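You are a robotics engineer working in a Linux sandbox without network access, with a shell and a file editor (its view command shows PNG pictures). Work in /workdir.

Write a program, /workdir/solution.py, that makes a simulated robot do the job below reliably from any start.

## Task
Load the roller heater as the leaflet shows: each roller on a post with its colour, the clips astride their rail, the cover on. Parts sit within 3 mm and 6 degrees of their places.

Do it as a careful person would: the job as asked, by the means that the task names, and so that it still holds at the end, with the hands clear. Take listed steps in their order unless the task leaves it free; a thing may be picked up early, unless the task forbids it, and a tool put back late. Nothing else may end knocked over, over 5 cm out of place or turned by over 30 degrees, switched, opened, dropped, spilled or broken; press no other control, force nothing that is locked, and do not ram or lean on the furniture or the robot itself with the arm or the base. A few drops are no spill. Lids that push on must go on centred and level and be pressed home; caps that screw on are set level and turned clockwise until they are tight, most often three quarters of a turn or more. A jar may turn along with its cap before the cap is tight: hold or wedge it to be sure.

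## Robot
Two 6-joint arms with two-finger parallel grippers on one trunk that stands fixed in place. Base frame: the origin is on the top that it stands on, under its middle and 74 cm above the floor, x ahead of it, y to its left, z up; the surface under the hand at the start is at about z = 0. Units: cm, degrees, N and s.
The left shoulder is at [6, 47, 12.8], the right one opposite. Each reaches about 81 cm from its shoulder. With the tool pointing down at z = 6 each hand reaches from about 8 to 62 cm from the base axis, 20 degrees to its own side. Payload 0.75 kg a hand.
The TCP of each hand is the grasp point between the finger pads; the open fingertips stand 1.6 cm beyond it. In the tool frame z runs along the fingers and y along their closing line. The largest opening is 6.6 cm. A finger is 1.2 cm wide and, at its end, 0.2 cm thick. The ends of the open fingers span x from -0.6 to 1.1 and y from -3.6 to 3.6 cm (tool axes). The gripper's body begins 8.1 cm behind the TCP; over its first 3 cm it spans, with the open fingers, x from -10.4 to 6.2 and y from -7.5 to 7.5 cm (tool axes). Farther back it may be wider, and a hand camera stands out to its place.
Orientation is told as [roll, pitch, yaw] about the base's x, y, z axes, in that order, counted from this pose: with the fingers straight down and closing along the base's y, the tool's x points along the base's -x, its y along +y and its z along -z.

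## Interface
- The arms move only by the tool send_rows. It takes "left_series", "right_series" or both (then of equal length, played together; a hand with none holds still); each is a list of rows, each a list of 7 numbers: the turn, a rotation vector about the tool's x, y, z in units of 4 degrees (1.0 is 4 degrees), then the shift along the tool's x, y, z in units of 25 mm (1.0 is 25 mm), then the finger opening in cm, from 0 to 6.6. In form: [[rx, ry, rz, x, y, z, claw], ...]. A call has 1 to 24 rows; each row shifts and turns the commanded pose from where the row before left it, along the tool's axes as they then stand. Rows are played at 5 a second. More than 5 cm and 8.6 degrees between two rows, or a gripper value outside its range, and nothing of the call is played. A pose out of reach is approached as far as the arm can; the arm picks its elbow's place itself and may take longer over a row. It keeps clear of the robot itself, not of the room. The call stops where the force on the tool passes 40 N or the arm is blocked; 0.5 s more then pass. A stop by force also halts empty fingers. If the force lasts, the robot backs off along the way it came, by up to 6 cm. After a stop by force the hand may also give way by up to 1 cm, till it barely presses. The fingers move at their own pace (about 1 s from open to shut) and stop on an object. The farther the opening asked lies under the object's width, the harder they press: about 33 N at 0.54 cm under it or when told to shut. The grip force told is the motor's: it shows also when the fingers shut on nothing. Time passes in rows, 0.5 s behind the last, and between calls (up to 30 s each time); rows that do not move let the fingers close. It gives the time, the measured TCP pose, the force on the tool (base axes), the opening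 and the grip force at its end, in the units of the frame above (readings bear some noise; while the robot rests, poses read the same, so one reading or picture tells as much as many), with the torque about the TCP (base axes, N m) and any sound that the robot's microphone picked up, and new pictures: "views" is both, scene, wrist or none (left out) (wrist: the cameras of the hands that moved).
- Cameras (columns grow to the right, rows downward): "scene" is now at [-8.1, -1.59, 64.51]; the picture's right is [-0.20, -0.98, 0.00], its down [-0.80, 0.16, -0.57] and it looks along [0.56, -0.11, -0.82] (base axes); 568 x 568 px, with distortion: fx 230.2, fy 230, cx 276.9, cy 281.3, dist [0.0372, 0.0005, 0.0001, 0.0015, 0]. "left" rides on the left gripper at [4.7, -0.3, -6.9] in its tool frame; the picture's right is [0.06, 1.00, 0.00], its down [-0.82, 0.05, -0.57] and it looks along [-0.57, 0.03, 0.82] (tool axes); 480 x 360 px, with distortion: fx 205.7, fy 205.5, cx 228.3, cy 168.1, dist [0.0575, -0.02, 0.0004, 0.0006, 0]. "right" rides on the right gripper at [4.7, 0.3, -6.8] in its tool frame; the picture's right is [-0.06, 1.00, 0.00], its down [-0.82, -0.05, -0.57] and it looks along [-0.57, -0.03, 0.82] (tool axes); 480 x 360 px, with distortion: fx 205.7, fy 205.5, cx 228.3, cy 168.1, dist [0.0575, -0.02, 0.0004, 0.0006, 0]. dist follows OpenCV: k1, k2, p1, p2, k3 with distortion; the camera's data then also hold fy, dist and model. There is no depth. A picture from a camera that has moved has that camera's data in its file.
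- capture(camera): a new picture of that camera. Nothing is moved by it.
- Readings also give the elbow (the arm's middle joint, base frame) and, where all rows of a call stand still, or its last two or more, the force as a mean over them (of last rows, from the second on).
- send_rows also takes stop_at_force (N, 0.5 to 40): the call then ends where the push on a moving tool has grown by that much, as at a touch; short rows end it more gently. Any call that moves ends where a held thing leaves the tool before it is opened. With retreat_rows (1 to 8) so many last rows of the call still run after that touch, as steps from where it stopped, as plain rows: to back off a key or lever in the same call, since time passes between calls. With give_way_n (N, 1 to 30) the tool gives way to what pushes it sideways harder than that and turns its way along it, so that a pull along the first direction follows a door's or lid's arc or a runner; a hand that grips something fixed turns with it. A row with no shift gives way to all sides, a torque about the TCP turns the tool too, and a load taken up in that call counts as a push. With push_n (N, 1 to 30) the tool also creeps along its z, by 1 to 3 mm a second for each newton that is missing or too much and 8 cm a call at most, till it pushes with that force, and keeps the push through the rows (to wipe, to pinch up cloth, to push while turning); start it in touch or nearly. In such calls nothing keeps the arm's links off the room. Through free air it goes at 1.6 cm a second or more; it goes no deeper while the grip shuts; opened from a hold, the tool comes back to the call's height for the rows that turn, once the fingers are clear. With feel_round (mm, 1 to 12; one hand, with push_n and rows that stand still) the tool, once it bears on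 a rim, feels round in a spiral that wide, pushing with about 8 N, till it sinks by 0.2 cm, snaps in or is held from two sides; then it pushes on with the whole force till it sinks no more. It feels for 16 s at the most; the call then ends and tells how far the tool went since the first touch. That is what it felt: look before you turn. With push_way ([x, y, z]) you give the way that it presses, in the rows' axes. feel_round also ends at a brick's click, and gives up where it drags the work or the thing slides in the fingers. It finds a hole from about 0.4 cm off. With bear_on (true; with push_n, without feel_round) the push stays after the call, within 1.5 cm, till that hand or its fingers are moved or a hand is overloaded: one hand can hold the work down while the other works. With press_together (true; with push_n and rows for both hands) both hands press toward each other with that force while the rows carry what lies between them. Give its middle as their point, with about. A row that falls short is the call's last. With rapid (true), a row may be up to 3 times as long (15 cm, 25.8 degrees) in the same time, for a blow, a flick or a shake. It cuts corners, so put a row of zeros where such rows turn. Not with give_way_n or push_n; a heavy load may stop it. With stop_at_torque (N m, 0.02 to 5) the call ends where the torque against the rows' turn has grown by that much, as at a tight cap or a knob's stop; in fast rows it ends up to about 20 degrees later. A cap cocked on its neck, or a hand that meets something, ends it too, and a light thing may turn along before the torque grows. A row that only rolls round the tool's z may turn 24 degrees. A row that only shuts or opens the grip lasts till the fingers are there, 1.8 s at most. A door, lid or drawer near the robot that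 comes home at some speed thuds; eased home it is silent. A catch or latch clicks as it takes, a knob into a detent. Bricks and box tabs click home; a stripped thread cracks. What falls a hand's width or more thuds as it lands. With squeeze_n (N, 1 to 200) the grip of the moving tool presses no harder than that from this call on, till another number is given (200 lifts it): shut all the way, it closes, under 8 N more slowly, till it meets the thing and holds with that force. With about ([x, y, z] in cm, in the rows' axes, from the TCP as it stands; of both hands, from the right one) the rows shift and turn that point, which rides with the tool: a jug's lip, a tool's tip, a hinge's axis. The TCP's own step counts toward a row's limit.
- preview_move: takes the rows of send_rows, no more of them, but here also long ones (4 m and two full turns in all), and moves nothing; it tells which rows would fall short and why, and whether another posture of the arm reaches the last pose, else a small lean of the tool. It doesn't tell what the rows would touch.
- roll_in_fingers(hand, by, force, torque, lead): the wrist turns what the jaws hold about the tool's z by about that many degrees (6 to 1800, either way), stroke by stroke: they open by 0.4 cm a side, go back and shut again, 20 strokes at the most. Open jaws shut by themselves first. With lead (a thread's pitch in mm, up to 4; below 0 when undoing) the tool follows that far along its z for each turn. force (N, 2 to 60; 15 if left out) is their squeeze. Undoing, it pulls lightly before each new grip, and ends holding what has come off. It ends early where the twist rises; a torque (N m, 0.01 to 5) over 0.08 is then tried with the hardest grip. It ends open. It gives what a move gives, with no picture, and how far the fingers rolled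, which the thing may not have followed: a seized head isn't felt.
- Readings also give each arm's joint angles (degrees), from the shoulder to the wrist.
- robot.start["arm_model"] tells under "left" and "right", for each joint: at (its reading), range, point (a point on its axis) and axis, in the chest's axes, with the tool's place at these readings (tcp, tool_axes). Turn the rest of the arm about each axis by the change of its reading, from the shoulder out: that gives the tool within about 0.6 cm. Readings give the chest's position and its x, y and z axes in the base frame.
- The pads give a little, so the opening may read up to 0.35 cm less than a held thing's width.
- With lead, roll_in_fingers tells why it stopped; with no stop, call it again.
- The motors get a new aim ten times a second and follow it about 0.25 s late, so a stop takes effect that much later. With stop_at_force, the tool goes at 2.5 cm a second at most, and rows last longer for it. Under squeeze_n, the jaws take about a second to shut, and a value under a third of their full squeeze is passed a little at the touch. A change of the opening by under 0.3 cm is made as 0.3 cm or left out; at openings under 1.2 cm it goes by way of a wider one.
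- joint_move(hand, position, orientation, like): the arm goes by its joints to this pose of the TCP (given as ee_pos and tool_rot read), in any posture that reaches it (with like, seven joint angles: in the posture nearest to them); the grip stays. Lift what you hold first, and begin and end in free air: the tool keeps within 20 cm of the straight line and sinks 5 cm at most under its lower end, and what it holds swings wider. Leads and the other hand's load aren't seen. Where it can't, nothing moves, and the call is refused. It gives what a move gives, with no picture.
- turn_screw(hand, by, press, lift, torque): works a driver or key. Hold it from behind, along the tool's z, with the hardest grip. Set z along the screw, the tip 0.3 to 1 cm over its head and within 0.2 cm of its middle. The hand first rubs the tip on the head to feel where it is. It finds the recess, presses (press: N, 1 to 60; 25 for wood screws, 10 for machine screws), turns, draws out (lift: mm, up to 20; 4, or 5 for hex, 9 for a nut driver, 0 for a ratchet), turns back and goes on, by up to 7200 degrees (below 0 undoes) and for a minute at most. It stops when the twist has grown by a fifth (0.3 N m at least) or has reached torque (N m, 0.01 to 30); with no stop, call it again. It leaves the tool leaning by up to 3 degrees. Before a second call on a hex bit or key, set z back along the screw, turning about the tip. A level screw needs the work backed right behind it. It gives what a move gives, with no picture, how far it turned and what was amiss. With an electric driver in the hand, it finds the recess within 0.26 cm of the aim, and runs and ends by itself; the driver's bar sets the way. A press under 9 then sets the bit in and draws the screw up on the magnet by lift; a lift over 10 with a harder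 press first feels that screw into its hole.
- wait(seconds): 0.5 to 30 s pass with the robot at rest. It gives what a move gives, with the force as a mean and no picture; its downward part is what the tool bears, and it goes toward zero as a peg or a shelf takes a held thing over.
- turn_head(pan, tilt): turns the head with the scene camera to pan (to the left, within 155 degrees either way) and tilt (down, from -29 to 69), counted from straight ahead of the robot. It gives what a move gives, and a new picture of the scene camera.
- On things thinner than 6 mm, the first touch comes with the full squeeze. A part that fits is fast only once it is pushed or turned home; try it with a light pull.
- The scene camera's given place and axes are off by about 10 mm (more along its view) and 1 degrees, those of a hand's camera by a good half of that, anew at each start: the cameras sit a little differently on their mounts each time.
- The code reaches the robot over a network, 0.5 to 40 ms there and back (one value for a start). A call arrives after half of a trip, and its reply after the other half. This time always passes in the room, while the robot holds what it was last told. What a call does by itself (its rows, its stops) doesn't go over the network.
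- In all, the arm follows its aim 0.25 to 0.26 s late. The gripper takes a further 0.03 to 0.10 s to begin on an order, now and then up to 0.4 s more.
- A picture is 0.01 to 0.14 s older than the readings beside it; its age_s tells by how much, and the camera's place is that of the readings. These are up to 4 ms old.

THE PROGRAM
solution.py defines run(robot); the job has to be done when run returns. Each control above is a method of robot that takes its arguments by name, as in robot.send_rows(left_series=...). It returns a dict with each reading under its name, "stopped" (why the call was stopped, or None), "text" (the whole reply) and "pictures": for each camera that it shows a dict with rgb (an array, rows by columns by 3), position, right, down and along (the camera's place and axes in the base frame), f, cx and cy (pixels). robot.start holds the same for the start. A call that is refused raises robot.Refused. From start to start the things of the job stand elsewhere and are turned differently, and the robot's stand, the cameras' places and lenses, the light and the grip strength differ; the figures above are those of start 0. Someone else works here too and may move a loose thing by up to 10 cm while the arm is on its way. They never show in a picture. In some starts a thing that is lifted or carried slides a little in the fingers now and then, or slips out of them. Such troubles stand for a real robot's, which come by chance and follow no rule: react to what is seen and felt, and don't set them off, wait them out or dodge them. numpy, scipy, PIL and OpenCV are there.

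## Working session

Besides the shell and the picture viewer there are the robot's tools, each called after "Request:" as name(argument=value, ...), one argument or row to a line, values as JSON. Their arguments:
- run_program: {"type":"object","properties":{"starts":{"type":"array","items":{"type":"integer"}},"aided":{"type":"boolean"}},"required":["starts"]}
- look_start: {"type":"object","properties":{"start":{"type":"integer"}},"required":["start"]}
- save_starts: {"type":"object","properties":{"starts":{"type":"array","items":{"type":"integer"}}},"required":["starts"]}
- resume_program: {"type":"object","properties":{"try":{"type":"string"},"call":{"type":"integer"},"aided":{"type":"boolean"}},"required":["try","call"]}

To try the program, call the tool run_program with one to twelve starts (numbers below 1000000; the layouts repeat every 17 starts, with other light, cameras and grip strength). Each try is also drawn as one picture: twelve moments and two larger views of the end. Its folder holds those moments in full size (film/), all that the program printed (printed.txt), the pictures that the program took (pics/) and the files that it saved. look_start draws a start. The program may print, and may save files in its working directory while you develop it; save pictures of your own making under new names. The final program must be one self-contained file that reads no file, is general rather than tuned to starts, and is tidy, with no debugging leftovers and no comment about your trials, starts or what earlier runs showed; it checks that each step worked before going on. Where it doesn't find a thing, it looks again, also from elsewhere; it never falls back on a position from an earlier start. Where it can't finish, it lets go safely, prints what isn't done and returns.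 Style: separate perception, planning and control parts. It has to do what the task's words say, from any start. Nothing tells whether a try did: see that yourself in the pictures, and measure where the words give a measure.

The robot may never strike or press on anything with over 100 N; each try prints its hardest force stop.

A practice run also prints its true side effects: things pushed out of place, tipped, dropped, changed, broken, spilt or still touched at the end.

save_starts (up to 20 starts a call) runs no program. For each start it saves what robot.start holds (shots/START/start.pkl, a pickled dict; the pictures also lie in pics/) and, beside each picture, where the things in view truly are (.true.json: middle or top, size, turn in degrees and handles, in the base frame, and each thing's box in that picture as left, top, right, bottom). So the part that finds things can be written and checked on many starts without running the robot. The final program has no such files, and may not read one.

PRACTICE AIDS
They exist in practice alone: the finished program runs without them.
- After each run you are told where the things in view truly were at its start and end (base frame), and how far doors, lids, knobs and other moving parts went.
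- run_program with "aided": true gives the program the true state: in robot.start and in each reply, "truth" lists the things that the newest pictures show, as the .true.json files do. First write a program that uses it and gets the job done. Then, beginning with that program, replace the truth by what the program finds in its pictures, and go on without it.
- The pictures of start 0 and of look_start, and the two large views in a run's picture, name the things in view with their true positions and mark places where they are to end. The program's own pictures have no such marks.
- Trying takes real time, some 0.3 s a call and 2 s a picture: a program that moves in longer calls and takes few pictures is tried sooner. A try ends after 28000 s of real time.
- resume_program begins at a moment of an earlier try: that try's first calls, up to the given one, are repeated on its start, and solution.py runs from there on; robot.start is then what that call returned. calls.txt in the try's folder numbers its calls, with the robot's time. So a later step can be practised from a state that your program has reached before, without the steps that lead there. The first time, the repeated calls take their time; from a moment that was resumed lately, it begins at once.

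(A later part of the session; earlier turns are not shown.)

```bash
cd /workdir && cat src/55_calib.py src/60_table.py src/70_plan.py
```

```text
# ---- Calibration ------------------------------------------------------------

OFFSET_DOUBT = np.array([1.2, 1.2, 1.2, 4.0, 4.0, 4.0])
SLACK_DOUBT = np.r_[np.radians([0.3] * 3), [0.1] * 3]
CAMERA_DOUBT = spread(0.25, 0.1)
UNCALIBRATED_DOUBT = spread(4.0, 1.2)
SCENE_DOUBT = spread(1.0, (0.7, 0.7, 1.2))


class HandModel:
    """Where a hand and its camera truly are, given the joints' readings."""

    def __init__(self, hand, mount):
        self.hand, self.mount = hand, mount
        self.reset()

    def reset(self):
        self.offsets, self.slack, self.doubt = np.zeros(6), np.eye(4), UNCALIBRATED_DOUBT

    def tool(self, q):
        return forward_kinematics(self.hand, q + self.offsets) @ self.slack

    def joints(self, tool):
        return inverse_kinematics(self.hand, tool @ inverse(self.slack)) - self.offsets

    def view(self, picture, q, opening):
        tool = self.tool(q)
        view = View(picture, tool @ self.mount, self.doubt)
        for side in (-1, 1):
            view.mask(apply(tool, finger_outline(side, opening)))
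        return view

    def fit_mount(self, picture, opening):
        """Find the camera's place on the hand from the fingers' outline. Tells whether it did."""
        view, shape = View(picture, self.mount, spread(0.4, (0.35, 0.35, 0.6))), finger_shape(opening)
        points, normals, _ = shape.outline(view.eye)
        shifts = np.array(list(itertools.product(np.arange(-1.7, 1.71, 0.13), repeat=3)))[:, None]
        dark = cv2.GaussianBlur(ramp(view.rgb.max(2), 100, 50), (0, 0), 1.5)
        inside, outside = (view.sample(dark, view.project(shifts + points[::2] + k * normals[::2]))
                           for k in (-0.1, 0.1))
        guess = pose(p=shifts[(inside - outside).mean(1).argmax(), 0])
        fit = Fit(view, shape, guess, spread(0.01, 0.05), (8, 5, 3, 2.5))
        if fit.good(70, 0.7):
            self.mount = inverse(fit.pose) @ self.mount
        return fit.good(70, 0.7)


def calibrate(models, sightings, heater):
    """Fit the joints' offsets to sightings (hand, readings, fit) of the heater.

    Returns the heater's pose and how badly each sighting disagrees, in standard deviations.
    """
    seen, scales = [], []
    for _, _, fit in sightings:
        seen.append(inverse(fit.view.camera) @ fit.pose)
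        carry = adjoint(inverse(seen[-1]))
        covariance = np.linalg.inv(fit.information + 1e-3 * np.eye(6)) + carry @ CAMERA_DOUBT @ carry.T
        scales.append(np.linalg.inv(np.linalg.cholesky(covariance)))

    def misses(x):
        for hand, values in zip(HANDS, x[3:].reshape(2, 12)):
            models[hand].offsets, models[hand].slack = values[:6] * OFFSET_DOUBT, from_twist(values[6:] * SLACK_DOUBT)
        place = upright(x[0], x[1], 0, x[2])
        rows = [scale @ to_twist(inverse(models[hand].tool(q) @ models[hand].mount @ T) @ place)
                for (hand, q, _), T, scale in zip(sightings, seen, scales)]
        return np.concatenate([*rows, x[3:]])

    x = least_squares(misses, np.r_[heater[:2, 3], yaw_of(heater), np.zeros(24)], max_nfev=12).x
    return upright(x[0], x[1], 0, x[2]), np.linalg.norm(misses(x)[:-24].reshape(-1, 6), axis=1)


# ---- What is known of the table ---------------------------------------------

CELLS = np.stack(np.meshgrid(np.arange(0, 60, 0.5), np.arange(-60, 60, 0.5), [0.0]), -1)[:, :, 0]
AMONG_POSTS = 7.0  # about the height at which a part lies that has fallen on the heater

# Obstacles are rounded upright prisms: x, y, yaw, half x, half y, radius, top.
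ROBOT = [(0, 0, 0, 0, 0, 6.0, 5.0), (-2, 0, 0, 0, 0, 3.5, 70.0),
         *((*shoulder(hand)[:2], 0, 0, 0, radius, top)
           for hand in HANDS for radius, top in ((10.5, 1.5), (7.0, 7.5), (4.0, 18.0)))]


def prisms_of(blocks, place):
    return [(*place[:2, 3], yaw_of(place), half_x, half_y, radius, place[2, 3] + top)
            for half_x, half_y, radius, top in blocks]


def bulk_of(kind, place):
    if tilt_of(place) < 1:
        return prisms_of(kind.blocks, place)
    corners = kind.corners(place)
    middle, size, yaw = cv2.minAreaRect(corners[:, :2].astype(np.float32))
    return [(*middle, yaw, size[0] / 2, size[1] / 2, 0, corners[:, 2].max())]


def clearance(points, prisms):
    """How far each point lies outside the nearest prism."""
    gap = np.full(points.shape[:-1], 20.0)
    for x, y, yaw, half_x, half_y, radius, top in prisms:
        out = np.abs((points[..., :2] - (x, y)) @ turn(2, yaw)[:2, :2]) - (half_x, half_y)
        aside = np.hypot(*np.moveaxis(np.maximum(out, 0), -1, 0)) + np.minimum(out.max(-1), 0) - radius
        gap = np.minimum(gap, np.maximum(aside, points[..., 2] - top))
    return gap


class Part:
    """A loose part. One that is seen nearly upright is taken to stand."""

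    def __init__(self, kind, place, doubt=0.0):
        self.kind, self.grasps = kind, kind.grasps
        self.seen_at(place, doubt)

    def seen_at(self, place, doubt=0.0):
        self.middle, self.doubt = apply(place, self.kind.shape.middle), doubt
        if tilt_of(place) < self.kind.lean + 2:
            place = upright(*(self.middle - self.kind.shape.middle[2] * Z), yaw_of(place))
        self.place = place


class Hold:
    """A part in a hand, and the pose that it came from. Its place and foot are in the tool's frame."""

    def __init__(self, kind, hand, grasp, origin):
        self.kind, self.hand, self.origin = kind, hand, origin
        self.held_by(grasp)

    def held_by(self, grasp):
        self.grasp, self.grasps, self.place = grasp, [grasp], inverse(grasp.tool)
        self.foot = self.place[:3, 3]


class Table:
    """The heater, its loaded slots, the parts that are loose or in a hand, and where the table is bare.

    lost      the kind of the part that went missing last, and the point at which to look for it
    mishaps   the tool poses at which picking or placing has gone wrong
    """

    def __init__(self):
        self.heater, self.loaded, self.loose, self.hold = None, frozenset(), [], None
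        self.lost, self.mishaps, self.bare = None, [], np.zeros(CELLS.shape[:2], bool)

    def seat(self, slot):
        return self.heater @ SLOTS[slot][1]

    def open_slots(self):
        """The empty slots of the leaflet's first unfinished step."""
        empty = [slot for slot in range(len(SLOTS)) if slot not in self.loaded]
        return [slot for slot in empty if SLOTS[slot][0] is SLOTS[empty[0]][0]]

    def needed(self):
        return Counter(kind for slot, (kind, _) in enumerate(SLOTS) if slot not in self.loaded)

    def missing(self):
        """The kinds of which fewer parts are known than are still needed."""
        return list(self.needed() - Counter(part.kind for part in self.loose))

    def on_heater(self, point):
        return (np.abs(apply(inverse(self.heater), point)[:2]) < (13.5, 7.5)).all()

    def strays(self):
        return [part for part in self.loose if self.on_heater(part.middle)]

    def candidates(self):
        """The parts that may go next: the one in the hand, any that lie on the heater, else all of the step."""
        parts = [part for part in self.loose if part.kind is SLOTS[self.open_slots()[0]][0]]
        return [self.hold] if self.hold else [part for part in parts if part in self.strays()] or parts

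    def note(self, part):
        """Enter a part, unless a better sighting has one there."""
        same = [other for other in self.loose if np.linalg.norm(other.middle - part.middle) < 2.0]
        if all(other.doubt >= part.doubt for other in same):
            self.loose = [other for other in self.loose if other not in same] + [part]

    def lose(self, kind, place, radius=0.0):
        """A part is gone from that place, and others within the radius may have been knocked."""
        point = apply(place, kind.shape.middle)
        point[2] = (AMONG_POSTS if self.on_heater(point) else FOOT) + kind.shows_at
        self.loose, self.lost = [part for part in self.loose if apart(part.place, place) > radius], (kind, point)

    def things(self, parts=()):
        """The heater and these parts, each as (shape, pose)."""
        return [(heater_shape(self.loaded), self.heater), *((part.kind.shape, part.place) for part in parts)]

    def prisms(self, without=(), also_loaded=()):
        prisms = [*ROBOT, *prisms_of([(13.5, 7.5, 0, DECK_TOP)], self.heater),
                  *prisms_of([(0.3, 6.1, 0, RAIL_TOP)], self.heater @ upright(RAIL_X, 0))]
        for slot, (kind, _) in enumerate(SLOTS):
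            if slot in self.loaded or slot in also_loaded:
                prisms += bulk_of(kind, self.seat(slot))
            elif kind.round:
                prisms += prisms_of([(0, 0, POST_RADIUS[kind.stuff], POST_TOP - DECK_TOP)], self.seat(slot))
        for part in self.loose:
            if part not in without:
                prisms += bulk_of(part.kind, part.place)
        return prisms

    def is_bare(self, points):
        cells = ((points[..., :2] - CELLS[0, 0, :2]) / 0.5).round().astype(int)
        column, line = np.moveaxis(np.clip(cells, 0, np.array(CELLS.shape[1::-1]) - 1), -1, 0)
        return self.bare[line, column]


# =============================================================================
# Planning
# =============================================================================

CARRY = 13.5  # the height of a carried part's lowest point
FULLY_OPEN, PICK_MARGIN, RELEASE_MARGIN = 6.6, 1.8, 0.7
RELAY_COST = 5.0
SIDE_ROOM = 59.5  # how far to either side the arms may go, since a wall may stand beside the table
GUARD = 16.5  # the robot lets the knuckles come no nearer than about this to the foot of their arm
KNUCKLES = np.array([(0, -3.5, -3.5), (0, 3.5, -3.5)])
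LOWEST_JOINTS, HIGHEST_JOINTS = np.array([-130, -90, 27, -95, 20, -160]), np.array([130, 62, 158, 95, 119, 160])
WIDE_AIMS = ((30, 20), (30, 42), (45, 26))
FURTHER_AIMS = ((16, 8), (44, 4), (46, 46), (18, 30), (30, 56), (54, 14))

# A part goes to a slot, with its place in the heater's frame, or to a place on the table, with no slot.
Move = namedtuple("Move", "cost hand part grasp pick_turn slot place")


def reaches(q):
    return ((q > LOWEST_JOINTS) & (q < HIGHEST_JOINTS)).all(-1)


def carried(tools, points):
    """Points of the tool's frame, for a stack of tool poses."""
    return points @ np.swapaxes(tools[..., :3, :3], -1, -2) + tools[..., None, :3, 3]


def outreach(points):
    """How far the hand reaches toward the leaflet, which leans at the back of the table."""
    return (points[..., 0] - 0.5 * points[..., 2]).max(-1) - 46


def trespass(hand, tools):
    """By how much the arm comes too near to a side wall or to the robot itself, for a stack of tool poses."""
    bearing, lean = np.radians(np.moveaxis(inverse_kinematics(hand, tools), -1, 0)[:2])
    elbow, body = shoulder(hand)[1] + UPPER_ARM[2] * np.sin(lean) * np.sin(bearing), carried(tools, HAND_BODY)
    aside = np.maximum(np.abs(elbow) + 3.5, np.abs(body[..., 1]).max(-1)) - SIDE_ROOM
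    guarded = GUARD - np.linalg.norm(carried(tools, KNUCKLES) - shoulder(hand) * [1, 1, 0.25], axis=-1).min(-1)
    inside = 1.5 - clearance(body, ROBOT).min(-1)
    return np.maximum(aside, 0) + 0.3 * np.maximum(guarded, 0) ** 2 + 3 * np.maximum(inside, 0)


def roomy(hand, tool):
    """The tool's pose, shifted on the level as little as will give the arm room."""
    shifts = grid(9, 1.5)
    costs = 10 * trespass(hand, np.array([shifted(tool, by) for by in shifts])) + np.linalg.norm(shifts, axis=1)
    return shifted(tool, shifts[costs.argmin()])


def within_reach(model, tool, pivot):
    """The tool's pose, leant toward the shoulder about the pivot as far as the arm needs it."""
    axis = unit(np.cross(Z, shoulder(model.hand) - pivot))
    for angle in np.arange(0, 20, 0.5):
        leant = turned_about(tool, Rotation.from_rotvec(np.radians(angle) * axis).as_matrix(), pivot)
        if model.joints(leant)[2] > LOWEST_JOINTS[2]:
            break
    return leant


def swing(model, start, end):
    """Poses on an arc round the shoulder, turning as the joints do on their straight way."""
    first, last, centre = model.joints(start), model.joints(end), shoulder(model.hand)
    a, b = (np.array([np.hypot(x, y), np.arctan2(y, x), z]) for x, y, z in (T[:3, 3] - centre for T in (start, end)))

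    def pose_at(t):
        radius, bearing, z = a + t * (b - a)
        return pose(model.tool(first + t * (last - first))[:3, :3],
                    centre + [radius * np.cos(bearing), radius * np.sin(bearing), z])

    step = 20 * max((to_twist(inverse(pose_at(t)) @ pose_at(t + 0.05)) for t in (0, 0.5, 0.95)), key=np.linalg.norm)
    count = int(max(np.linalg.norm(step[3:]) / 3.0, np.degrees(np.linalg.norm(step[:3])) / 7.0)) + 1
    return [roomy(model.hand, pose_at(k / count)) for k in range(1, count)] + [end]


def aloft(kind, place):
    """The pose at which a part is carried over a place."""
    return shifted(place, max(CARRY - kind.span(place)[0], 0) * Z)


def drawn_back(tool, rise):
    """The tool's pose, drawn back along its fingers until it has risen by that much."""
    return shifted(tool, tool[:3, 2] * rise / tool[2, 2])


def way_up(tool):
    """The way up between the fingers, scaled to rise by 1."""
    way = Z - tool[2, 1] * tool[:3, 1]
    return way / way[2]


# ---- Where to look from -----------------------------------------------------

def vantages(model, aims, heights, pitches, ahead):
    """Tool poses that the arm reaches and from which its camera sees one of the aims, with their joint angles."""
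    tools = []
    for aim, yaw, pitch, height in itertools.product(aims, range(0, 360, 15), pitches, heights):
        tool = tool_pose((0, 0, height), yaw, pitch)
        eye, ray = apply(tool, model.mount[:3, 3]), tool[:3, :3] @ [-ahead, 0, 1]
        tools.append(shifted(tool, aim - eye - ray * (aim[2] - eye[2]) / ray[2]))
    tools = np.array(tools)
    q, points = model.joints(tools), carried(tools, hand_points(FULLY_OPEN))
    clear = (clearance(points, ROBOT).min(-1) > 3) & (outreach(points) < 0) & (trespass(model.hand, tools) == 0)
    good = reaches(q) & (q[:, 2] > 36) & (np.abs(q[:, 5]) < 110) & clear
    return tools[good], q[good]


def varied_vantages(model, aims, heights, count):
    """Vantages in postures that differ as much as they can."""
    tools, q = vantages(model, aims, heights, (-8, 4, 16, 28), 0.4)
    if not len(tools):
        return []
    spaced = q * [1, 1, 1, 2, 1, 0.5]
    gaps, chosen = -np.linalg.norm(spaced - spaced.mean(0), axis=1), []
    for _ in range(min(count, len(tools))):
        chosen.append(gaps.argmax())
        gaps = np.linalg.norm(spaced[:, None] - spaced[chosen], axis=2).min(1)
    return [tools[k] for k in chosen[:1] + sorted(chosen[1:], key=lambda k: q[k, 5])]


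def heater_vantages(model, heater, count):
    return varied_vantages(model, apply(heater, [(x, 0, DECK_TOP) for x in (-5, 0, 5)]), (17, 23), count)


def stations_round(models, point):
    """A few (hand, tool pose) from which a point is seen from several sides."""
    hand = "left" if point[1] > 0 else "right"
    return [(hand, tool) for tool in varied_vantages(models[hand], [point], [max(17, point[2] + 9)], 4)]


def survey_rounds(models):
    """Lists of (hand, tool pose) that cover the table, first coarsely, then closely."""
    for height, aims in itertools.product((26, 19), (WIDE_AIMS, FURTHER_AIMS)):
        stations = []
        for hand, (x, y) in itertools.product(HANDS, aims):
            tools, q = vantages(models[hand], [np.array([x, y * SIDE[hand], 3.0])], [height], (0, 10, 20, 30), 0.33)
            strain = (q[:, 5] / 90) ** 2 + ramp(q[:, 2], 60, 30) + (1 + tools[:, 2, 2]) * 10
            stations += [(hand, tools[k]) for k in np.argsort(strain)[:1]]
        yield stations


# ---- What to move, and how --------------------------------------------------

def share_in_sight(model, tools, points):
    """The share of the points that the camera sees beside the fingers, for a stack of tool poses."""
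    seen = (points - carried(tools, model.mount[None, :3, 3])) @ tools[..., :3, :3]
    ahead, aside = -seen[..., 0] / seen[..., 2], np.abs(seen[..., 1]) / seen[..., 2]
    return ((ahead > -0.05) & (ahead < 0.4) & (aside < 0.9)).mean(-1)


def posture_costs(model, tools, rises, landmarks):
    """The cost to the arm of these tool poses, and of rising from them, first clear, then to carry."""
    low, clear, carrying = (model.joints(shifted(tools, rise * Z)) for rise in (0, *rises))
    cost = 2 * ramp(carrying[:, 2], 45, 11) ** 2 + 2 * ramp(clear[:, 2], 45, 22) ** 2
    cost += (low[:, 5] / 160) ** 2 + ramp(carrying[:, 4], 112, 120) + 50 * (carrying[:, 4] > 122)
    cost += 10 * np.max([trespass(model.hand, shifted(tools, rise * Z)) for rise in (0, rises[1])], 0)
    for rise in rises if landmarks is not None else ():
        cost += 1.5 * np.exp(-8 * share_in_sight(model, shifted(tools, rise * Z), landmarks))
    return np.where(reaches(low) & reaches(clear), cost, np.inf)


def best_move(part, picks, puts, slot, place):
    total = picks.min(2) + puts.min(2)
    best = hand, grasp = np.unravel_index(total.argmin(), total.shape)
    pick_turn, put_turn = (part.kind.turns[costs[best].argmin()] for costs in (picks, puts))
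    return Move(total[best], HANDS[hand], part, part.grasps[grasp], pick_turn, slot, place @ put_turn)


def cheapest(moves):
    return min((move for move in moves if move and np.isfinite(move.cost)), key=lambda move: move.cost, default=None)


class Planner:
    """Chooses the next move. Costs are arrays by hand, grasp and turn, infinite where a thing can't be done."""

    def __init__(self, models, table):
        self.models, self.table, self.slot = models, table, None

    def site_costs(self, kind, grasps, place, prisms, seated=False):
        """The costs of holding a part at a place."""
        tools = place @ kind.turns @ np.array([[grasp.tool] for grasp in grasps])
        tilt, cant = np.degrees(np.arccos(np.clip([-tools[..., 2, 2], np.abs(tools[..., 2, 1])], -1, 1)))
        makeshift = np.array([[grasp.makeshift] for grasp in grasps])
        usable = (tilt < 60) & (cant > 55) & ~(makeshift & seated)
        cost = (makeshift + (tilt / (kind.easy if seated else 35)) ** 2 + ((90 - cant) / 15) ** 2)[usable]
        tools, bottom = tools[usable], kind.span(place)[0]

        margin = RELEASE_MARGIN if seated else PICK_MARGIN
        points = carried(tools, np.array([hand_points(grasp.width + margin) for grasp in grasps])[usable.nonzero()[0]])
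        near = [p for p in prisms if np.hypot(*(p[:2] - place[:2, 3])) < 26 + np.hypot(*p[3:5]) + p[5]]
        gap = np.minimum(clearance(points, near), points[..., 2] + 0.3 - min(bottom, FOOT)).min(-1, initial=20)
        cost += np.where(gap > -0.3, 2 * np.exp(-gap / 0.5), np.inf) + 0.5 * np.maximum(outreach(points) - 1, 0)
        for failed in self.table.mishaps:
            alike = (tools[:, :3, :3] * failed[:3, :3]).sum((1, 2)) > 1 + 2 * np.cos(np.radians(25))
            cost += 2.5 * alike * (np.linalg.norm(tools[:, :3, 3] - failed[:3, 3], axis=1) < 2.5)

        rises = 1 + (kind.entry if seated else 1), max(CARRY - bottom, 2)
        landmarks = apply(self.table.heater, heater_shape(self.table.loaded).points[::3]) if seated else None
        costs = np.full((len(HANDS), *usable.shape), np.inf)
        costs[:, usable] = [cost + posture_costs(self.models[hand], tools, rises, landmarks) for hand in HANDS]
        return costs

    def pick_costs(self, part):
        if part is self.table.hold:
            return np.array([[[0 if hand == part.hand else np.inf]] for hand in HANDS])
        return self.site_costs(part.kind, part.grasps, part.place, self.table.prisms([part]))

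    def seat_costs(self, slot, grasps=None, also_loaded=()):
        kind, prisms = SLOTS[slot][0], self.table.prisms(self.table.strays(), also_loaded)
        grasps, seat = grasps or kind.grasps, self.table.seat(slot)
        costs = self.site_costs(kind, grasps, seat, prisms, seated=True)
        if kind is CLIP:  # a neighbour on the camera's side hides the divider that a clip is aimed by
            sides = -(seat @ kind.turns)[:, :3, 1]
            costs += 0.7 * (clearance(seat[:3, 3] + 3 * sides + 3 * Z, prisms) < 0)
        return costs

    def next_slot(self, picks):
        """The open slot that begins the cheapest order of filling them all, for parts that cost so much to pick."""
        handicap = np.minimum(picks.min(2), picks.min() + RELAY_COST).clip(0, 50)

        @functools.lru_cache(maxsize=None)
        def cost(slot, earlier):
            return min((self.seat_costs(slot, also_loaded=earlier).min(2) + handicap).min(), 100)

        return min(itertools.permutations(self.table.open_slots()),
                   key=lambda order: sum(cost(slot, frozenset(order[:k])) for k, slot in enumerate(order)))[0]

    def bare_places(self, part, attitude, hands, count):
        """Poses on the bare table, clear of everything else and handy for these hands."""
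        corners = part.kind.corners(attitude)
        ticks = np.array(list(itertools.product(np.linspace(0, 1, 7), repeat=2)))
        outline = np.c_[corners.min(0)[:2] - 0.7 + ticks * (np.ptp(corners, axis=0)[:2] + 1.4), 0 * ticks[:, 0]]
        shifts = CELLS[20:-16:4, 28:96:4].reshape(-1, 3)
        shifts = shifts[self.table.is_bare(outline + shifts[:, None]).mean(1) > 0.97]
        room = clearance(outline + shifts[:, None], self.table.prisms([part])).min(1)
        stretch = sum((np.linalg.norm((shifts - shoulder(hand))[:, :2], axis=1) - 42) ** 2 for hand in hands)
        order = np.argsort(stretch / 100 - np.minimum(room, 8) / 3 + ramp(np.linalg.norm(shifts, axis=1), 22, 12))
        return [shifted(attitude, shifts[k]) for k in order[room[order] > 1.0][:count]]

    def stopover(self, part, picks, onward, rests=(np.eye(4),)):
        """The best move to a place on the table from which a further move, with these costs, takes the part on."""
        kind, prisms, moves = part.kind, self.table.prisms([part]), []
        hands = [HANDS[costs.min((1, 2)).argmin()] for costs in (picks, onward)]
        for rest in rests:
            yaws = [0] if kind.round and tilt_of(rest) < 1 else range(0, 180 if tilt_of(rest) < 1 else 360, 45)
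            for attitude in turned(rest, yaws):
                for place in self.bare_places(part, attitude, hands, max(24 // len(yaws), 4)):
                    there = self.site_costs(kind, kind.grasps, place, prisms)
                    puts = self.site_costs(kind, part.grasps, place, prisms) if part is self.table.hold else there
                    move = best_move(part, picks, puts, None, place)
                    moves.append(move._replace(cost=move.cost + RELAY_COST + (there.min(2) + onward.min(2)).min()))
        return cheapest(moves)

    def turn_over(self, part, picks):
        """The best move that lays a part down so that a hand can stand it up from there."""
        tilts = np.array([[180 - tilt_of(grasp.tool)] for grasp in part.kind.grasps])
        onward = np.where(tilts < 56, (tilts / 35) ** 2, np.inf) * np.ones((len(HANDS), 1, 1))
        return self.stopover(part, picks, onward + 0.01 * picks.min((1, 2), keepdims=True).clip(0, 50), part.kind.rests)

    def next_move(self):
        """The next move, or None."""
        table = self.table
        options = sorted(((part, self.pick_costs(part)) for part in table.candidates()), key=lambda o: o[1].min())
        if not table.hold or self.slot not in table.open_slots():
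            self.slot = self.next_slot(options[0][1])
        seats = self.seat_costs(self.slot)
        move = cheapest(best_move(part, picks, self.seat_costs(self.slot, part.grasps) if table.hold else seats,
                                  self.slot, SLOTS[self.slot][1]) for part, picks in options)
        for part, picks in options:
            least = RELAY_COST + picks.min() + seats.min()
            if np.isfinite(least) and (not move or part is options[0][0] and move.cost > least):
                move = cheapest([move, self.stopover(part, picks, seats)]) or self.turn_over(part, picks)
        return move
```

```bash
cd /workdir && cat src/80_arm.py
```

```text
# =============================================================================
# Control
# =============================================================================

FIRM, SQUEEZE = 26.0, 28.0  # the hardest push and the grip, in newtons


class Setback(Exception):
    """A step did not work; the job takes stock before it goes on."""


def waypoints(start, end):
    """Poses from start to end, each within one row's limits of the one before."""
    change = to_twist(inverse(start) @ end)
    count = int(max(np.degrees(np.linalg.norm(change[:3])) / 8.2, np.linalg.norm(change[3:]) / 4.5)) + 1
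    return [start @ from_twist(change * (k + 1) / count) for k in range(count)]


def row(start, end, opening):
    step = to_twist(inverse(start) @ end)
    return np.r_[np.degrees(step[:3]) / 4, step[3:] / 2.5, opening].tolist()


class Arm:
    """Brings one hand to true poses, learning on the way by how much each joint trails its command.

    The bias corrects the sag and the friction that are expected, and is learnt in free air. In
    contact the soft joints serve as springs: thrust is the deflection that gives the push, and
    strain makes up for the rest of their lag but fades, so that the hand follows a guide.
    For the finest work the other joints are locked, and only the shoulder's lift and the wrist move.
    """

    FINE, COARSE = [1, 3, 4], [0, 2, 5]
    GAIN = np.array([0.7, 0.9, 0.7, 0.7, 0.7, 0.7])
    COMPLIANCE = 32.8 / np.array([80, 250, 250, 45, 45, 10])  # degrees that a joint gives way, per N cm / degree

    def __init__(self, robot, hand):
        self.robot, self.hand, self.opening = robot, hand, FULLY_OPEN
        reading = read_tool_pose(robot.start, hand)
        self.model = HandModel(hand, inverse(reading) @ read_camera_pose(robot.start["pictures"][hand]))
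        self.read(robot.start)
        self.goal, self.heading, self.bias, self.drags = self.tool, np.zeros(6), np.zeros((2, 6)), [5.0]
        self.command = forward_kinematics(hand, self.q + self.trail())
        self.unload()

    @property
    def tool(self):
        return self.model.tool(self.q)

    @property
    def load(self):
        """What bears the hand up, beyond the friction that the readings show on the way down."""
        return self.force[2] - np.median(self.drags[-9:])

    def read(self, reply):
        self.reading, self.q = reply, inverse_kinematics(self.hand, read_tool_pose(reply, self.hand))
        self.width, self.force = reply[self.hand + "_gripper_width"], np.array(reply[self.hand + "_wrist_force"])

    def unload(self):
        self.thrust, self.strain, self.pushes, self.locked = np.zeros(6), np.zeros(6), [0.0], None

    def lock(self, tool, point):
        """Keep the coarse joints as they are in that pose: their jerks would throw the point aside."""
        self.locked = self.model.joints(within_reach(self.model, tool, apply(tool, point)))
        self.heading[self.COARSE] = 0, 0.4, 0

    def slopes(self, point):
        """How that point of the tool moves with a degree of each joint."""
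        return np.array([apply(self.model.tool(self.q + step) - self.tool, point) for step in np.eye(6)])

    def attainable(self, goal, point):
        """The goal, leant about that point of the tool where reach is short or joints are locked."""
        target = apply(goal, point)
        if self.locked is None:
            return within_reach(self.model, goal, target)
        q, slopes = self.locked.copy(), self.slopes(point)[self.FINE]
        for _ in range(4):
            q[self.FINE] += np.linalg.solve(slopes.T, target - apply(self.model.tool(q), point))
        return self.model.tool(q)

    def trail(self):
        """By how much the joints trail through weight and friction."""
        reach = np.linalg.norm(self.goal[:2, 3] - shoulder(self.hand)[:2])
        sag, friction = self.bias + [[0, 0.25 - 0.035 * reach, -0.6, 0, -0.25, 0],
                                     [0.12, 0.42 + 0.014 * reach, 0.5, 0.1, 0.24, 0.15]]
        return sag + self.heading * friction

    def learn(self, lag):
        self.bias = self.bias + lag / 2 * [np.ones(6), self.heading]

    def play(self, commands, **options):
        """Send commanded poses as rows."""
        path = [self.command]
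        for command in commands:
            path += waypoints(path[-1], command)
        for first in range(0, len(path) - 1, 24):
            piece = path[first:first + 25]
            rows = [row(start, end, self.opening) for start, end in zip(piece, piece[1:])]
            reply = self.robot.send_rows(**{self.hand + "_series": rows}, **options)
            self.command = piece[-1]
            self.read(reply)
            if reply["stopped"] or "out of reach" in reply["text"]:
                self.resume_from(reply)
        astray = to_twist(inverse(self.command) @ read_tool_pose(reply, self.hand))
        if np.linalg.norm(astray[:3]) > np.radians(12) or np.linalg.norm(astray[3:]) > 7:
            self.resume_from(reply)
        return reply

    def resume_from(self, reply):
        self.command, self.goal, self.bias = read_tool_pose(reply, self.hand), self.tool, np.zeros((2, 6))
        self.unload()
        raise Setback(f"the {self.hand} arm stopped short: {reply['stopped'] or 'out of reach'}")

    def set_joints(self, command):
        """Send a nearby commanded pose as a joint move, which holds its aim better than a row. Tells if it went."""
        angles = Rotation.from_matrix(command[:3, :3] @ TOOL_DOWN).as_euler("xyz", degrees=True)
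        like = np.insert(inverse_kinematics(self.hand, command), 2, 0)
        try:
            reply = self.robot.joint_move(hand=self.hand, position=command[:3, 3].tolist(),
                                          orientation=angles.tolist(), like=like.tolist())
        except self.robot.Refused:
            return False
        self.command = command
        self.read(reply)
        if reply["stopped"]:
            self.resume_from(reply)
        return True

    def settle(self):
        """Command the very pose that is read: at the start and after a stop the command is known only roughly."""
        if self.set_joints(read_tool_pose(self.reading, self.hand)):
            self.goal = self.tool

    def follow(self, goals, point):
        """Move that point of the tool through true poses. Returns the joints' lag."""
        commands, wanted = [], self.q
        for goal in goals:
            self.goal = self.attainable(goal, point)
            last, wanted = wanted, self.model.joints(self.goal)
            self.heading = np.clip(self.heading + 8 * (wanted - last), -1, 1)
            commands.append(forward_kinematics(self.hand, wanted + self.trail() + self.thrust + self.strain))
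        if self.locked is None or not self.set_joints(commands[-1]):
            self.play(commands)
        return self.GAIN * (wanted - self.q)

    def miss(self, goal, point):
        """The shift that would bring that point of the tool to where the goal has it."""
        return apply(goal, point) - apply(self.tool, point)

    def travel(self, goal, point=np.zeros(3)):
        """Swing over to a pose that is clear of everything."""
        self.bias = np.zeros((2, 6))
        self.learn(0.5 * self.follow(swing(self.model, self.goal, self.attainable(goal, point)), point))

    def lower(self, goal, point, within=0.15, way_up=Z):
        """Come down on the goal through free air, or until the hand meets something. Returns the height left."""
        for _ in range(16):
            height = -self.miss(goal, point)[2]
            if height < within:
                break
            step = min(height, max(0.7, 0.55 * (height - 0.5)))
            lag = self.follow([shifted(goal, (height - step) * way_up)], point)
            if self.load > 6:
                break
            self.learn(lag)
            if height + self.miss(goal, point)[2] > 0.45:
                self.drags.append(max(self.force[2], self.drags[0]))
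        return -self.miss(goal, point)[2]

    def creep(self, goal, point):
        """Come down the last of the way in short steps, each only while that point is right over its place."""
        for _ in range(14):
            miss = self.miss(goal, point)
            if -miss[2] < 0.12:
                break
            step = 0.35 if np.linalg.norm(miss[:2]) < 0.08 else 0.0
            lag = self.follow([shifted(goal, max(-miss[2] - step, 0) * Z)], point)
            if self.load > 6:
                break
            self.learn(0.7 * lag)

    def press(self, goal, point, force):
        """Go down toward the goal along a guide, until it takes that force. Returns the height left."""
        slopes = self.slopes(point)[:, 2]
        give = self.COMPLIANCE * slopes
        high, low = (self.model.joints(self.attainable(shifted(goal, rise * Z), point)) for rise in (0.1, 0))
        for _ in range(40):
            height, push = -self.miss(goal, point)[2], self.pushes[-1]
            if height < 0.12 or push > force or push > 15 and np.linalg.norm(self.force) > 36:
                break
            stride = np.interp(push, (2, 7), (0.7, 0.25)) if self.locked is None else 0.25
            target = shifted(goal, max(height - stride, 0) * Z)
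            lag = self.follow([target], point)
            short = -self.miss(target, point)[2]
            self.pushes.append(max(push + 1.2 * short / (slopes @ give), 0))
            self.thrust = -self.pushes[-1] * give
            self.strain = 0.7 * self.strain + lag + self.GAIN * 10 * (high - low) * short
        return -self.miss(goal, point)[2]

    def relax(self):
        """Stop pressing, and stay where the hand has got to."""
        self.goal, self.heading = self.tool, np.zeros(6)
        self.unload()
        self.follow([self.goal], np.zeros(3))

    def rock_up(self, goal, point, axis):
        """Work a tight part up toward the goal by rocking it about that point. Returns the height left.

        A plain pull would lift the light thing that the part sits on.
        """
        rolls = [Rotation.from_rotvec(np.radians(angle) * axis).as_matrix() for angle in (2.5, *5 * (5, 0, -5, 0))]
        pull = 0.9
        for _ in range(16):
            height = self.miss(goal, point)[2]
            if height < 0:
                break
            pulled = shifted(goal, (pull - height) * Z)
            self.follow([turned_about(pulled, R, apply(pulled, point)) for R in rolls], point)
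            left = self.miss(goal, point)[2]
            self.strain += self.GAIN * (self.model.joints(shifted(goal, -left * Z)) - self.q)
            pull = np.clip(pull + 0.2 - (height - left), 0.6, 1.8)
        self.relax()
        return self.miss(goal, point)[2]

    def rise(self, height, point=np.zeros(3)):
        """Go straight up, gently at first, until that point of the tool is at the height."""
        start = self.goal
        self.unload()
        for _ in range(3):
            low = apply(self.tool, point)[2]
            if low > height - 0.5:
                return
            heights = np.r_[low + 0.1, low + 0.35, np.linspace(low, height, int((height - low) / 1.2) + 2)[1:]]
            self.learn(self.follow([shifted(start, rise * Z) for rise in heights - apply(start, point)[2]], point))

    def set_fingers(self, opening):
        self.opening = min(opening, FULLY_OPEN)
        self.play([self.command] * 2, squeeze_n=SQUEEZE)

    def picture(self):
        return self.play([self.command], views="wrist")["pictures"][self.hand]

    def look(self):
        picture = self.picture()
        return self.model.view(picture, self.q, self.width)
```

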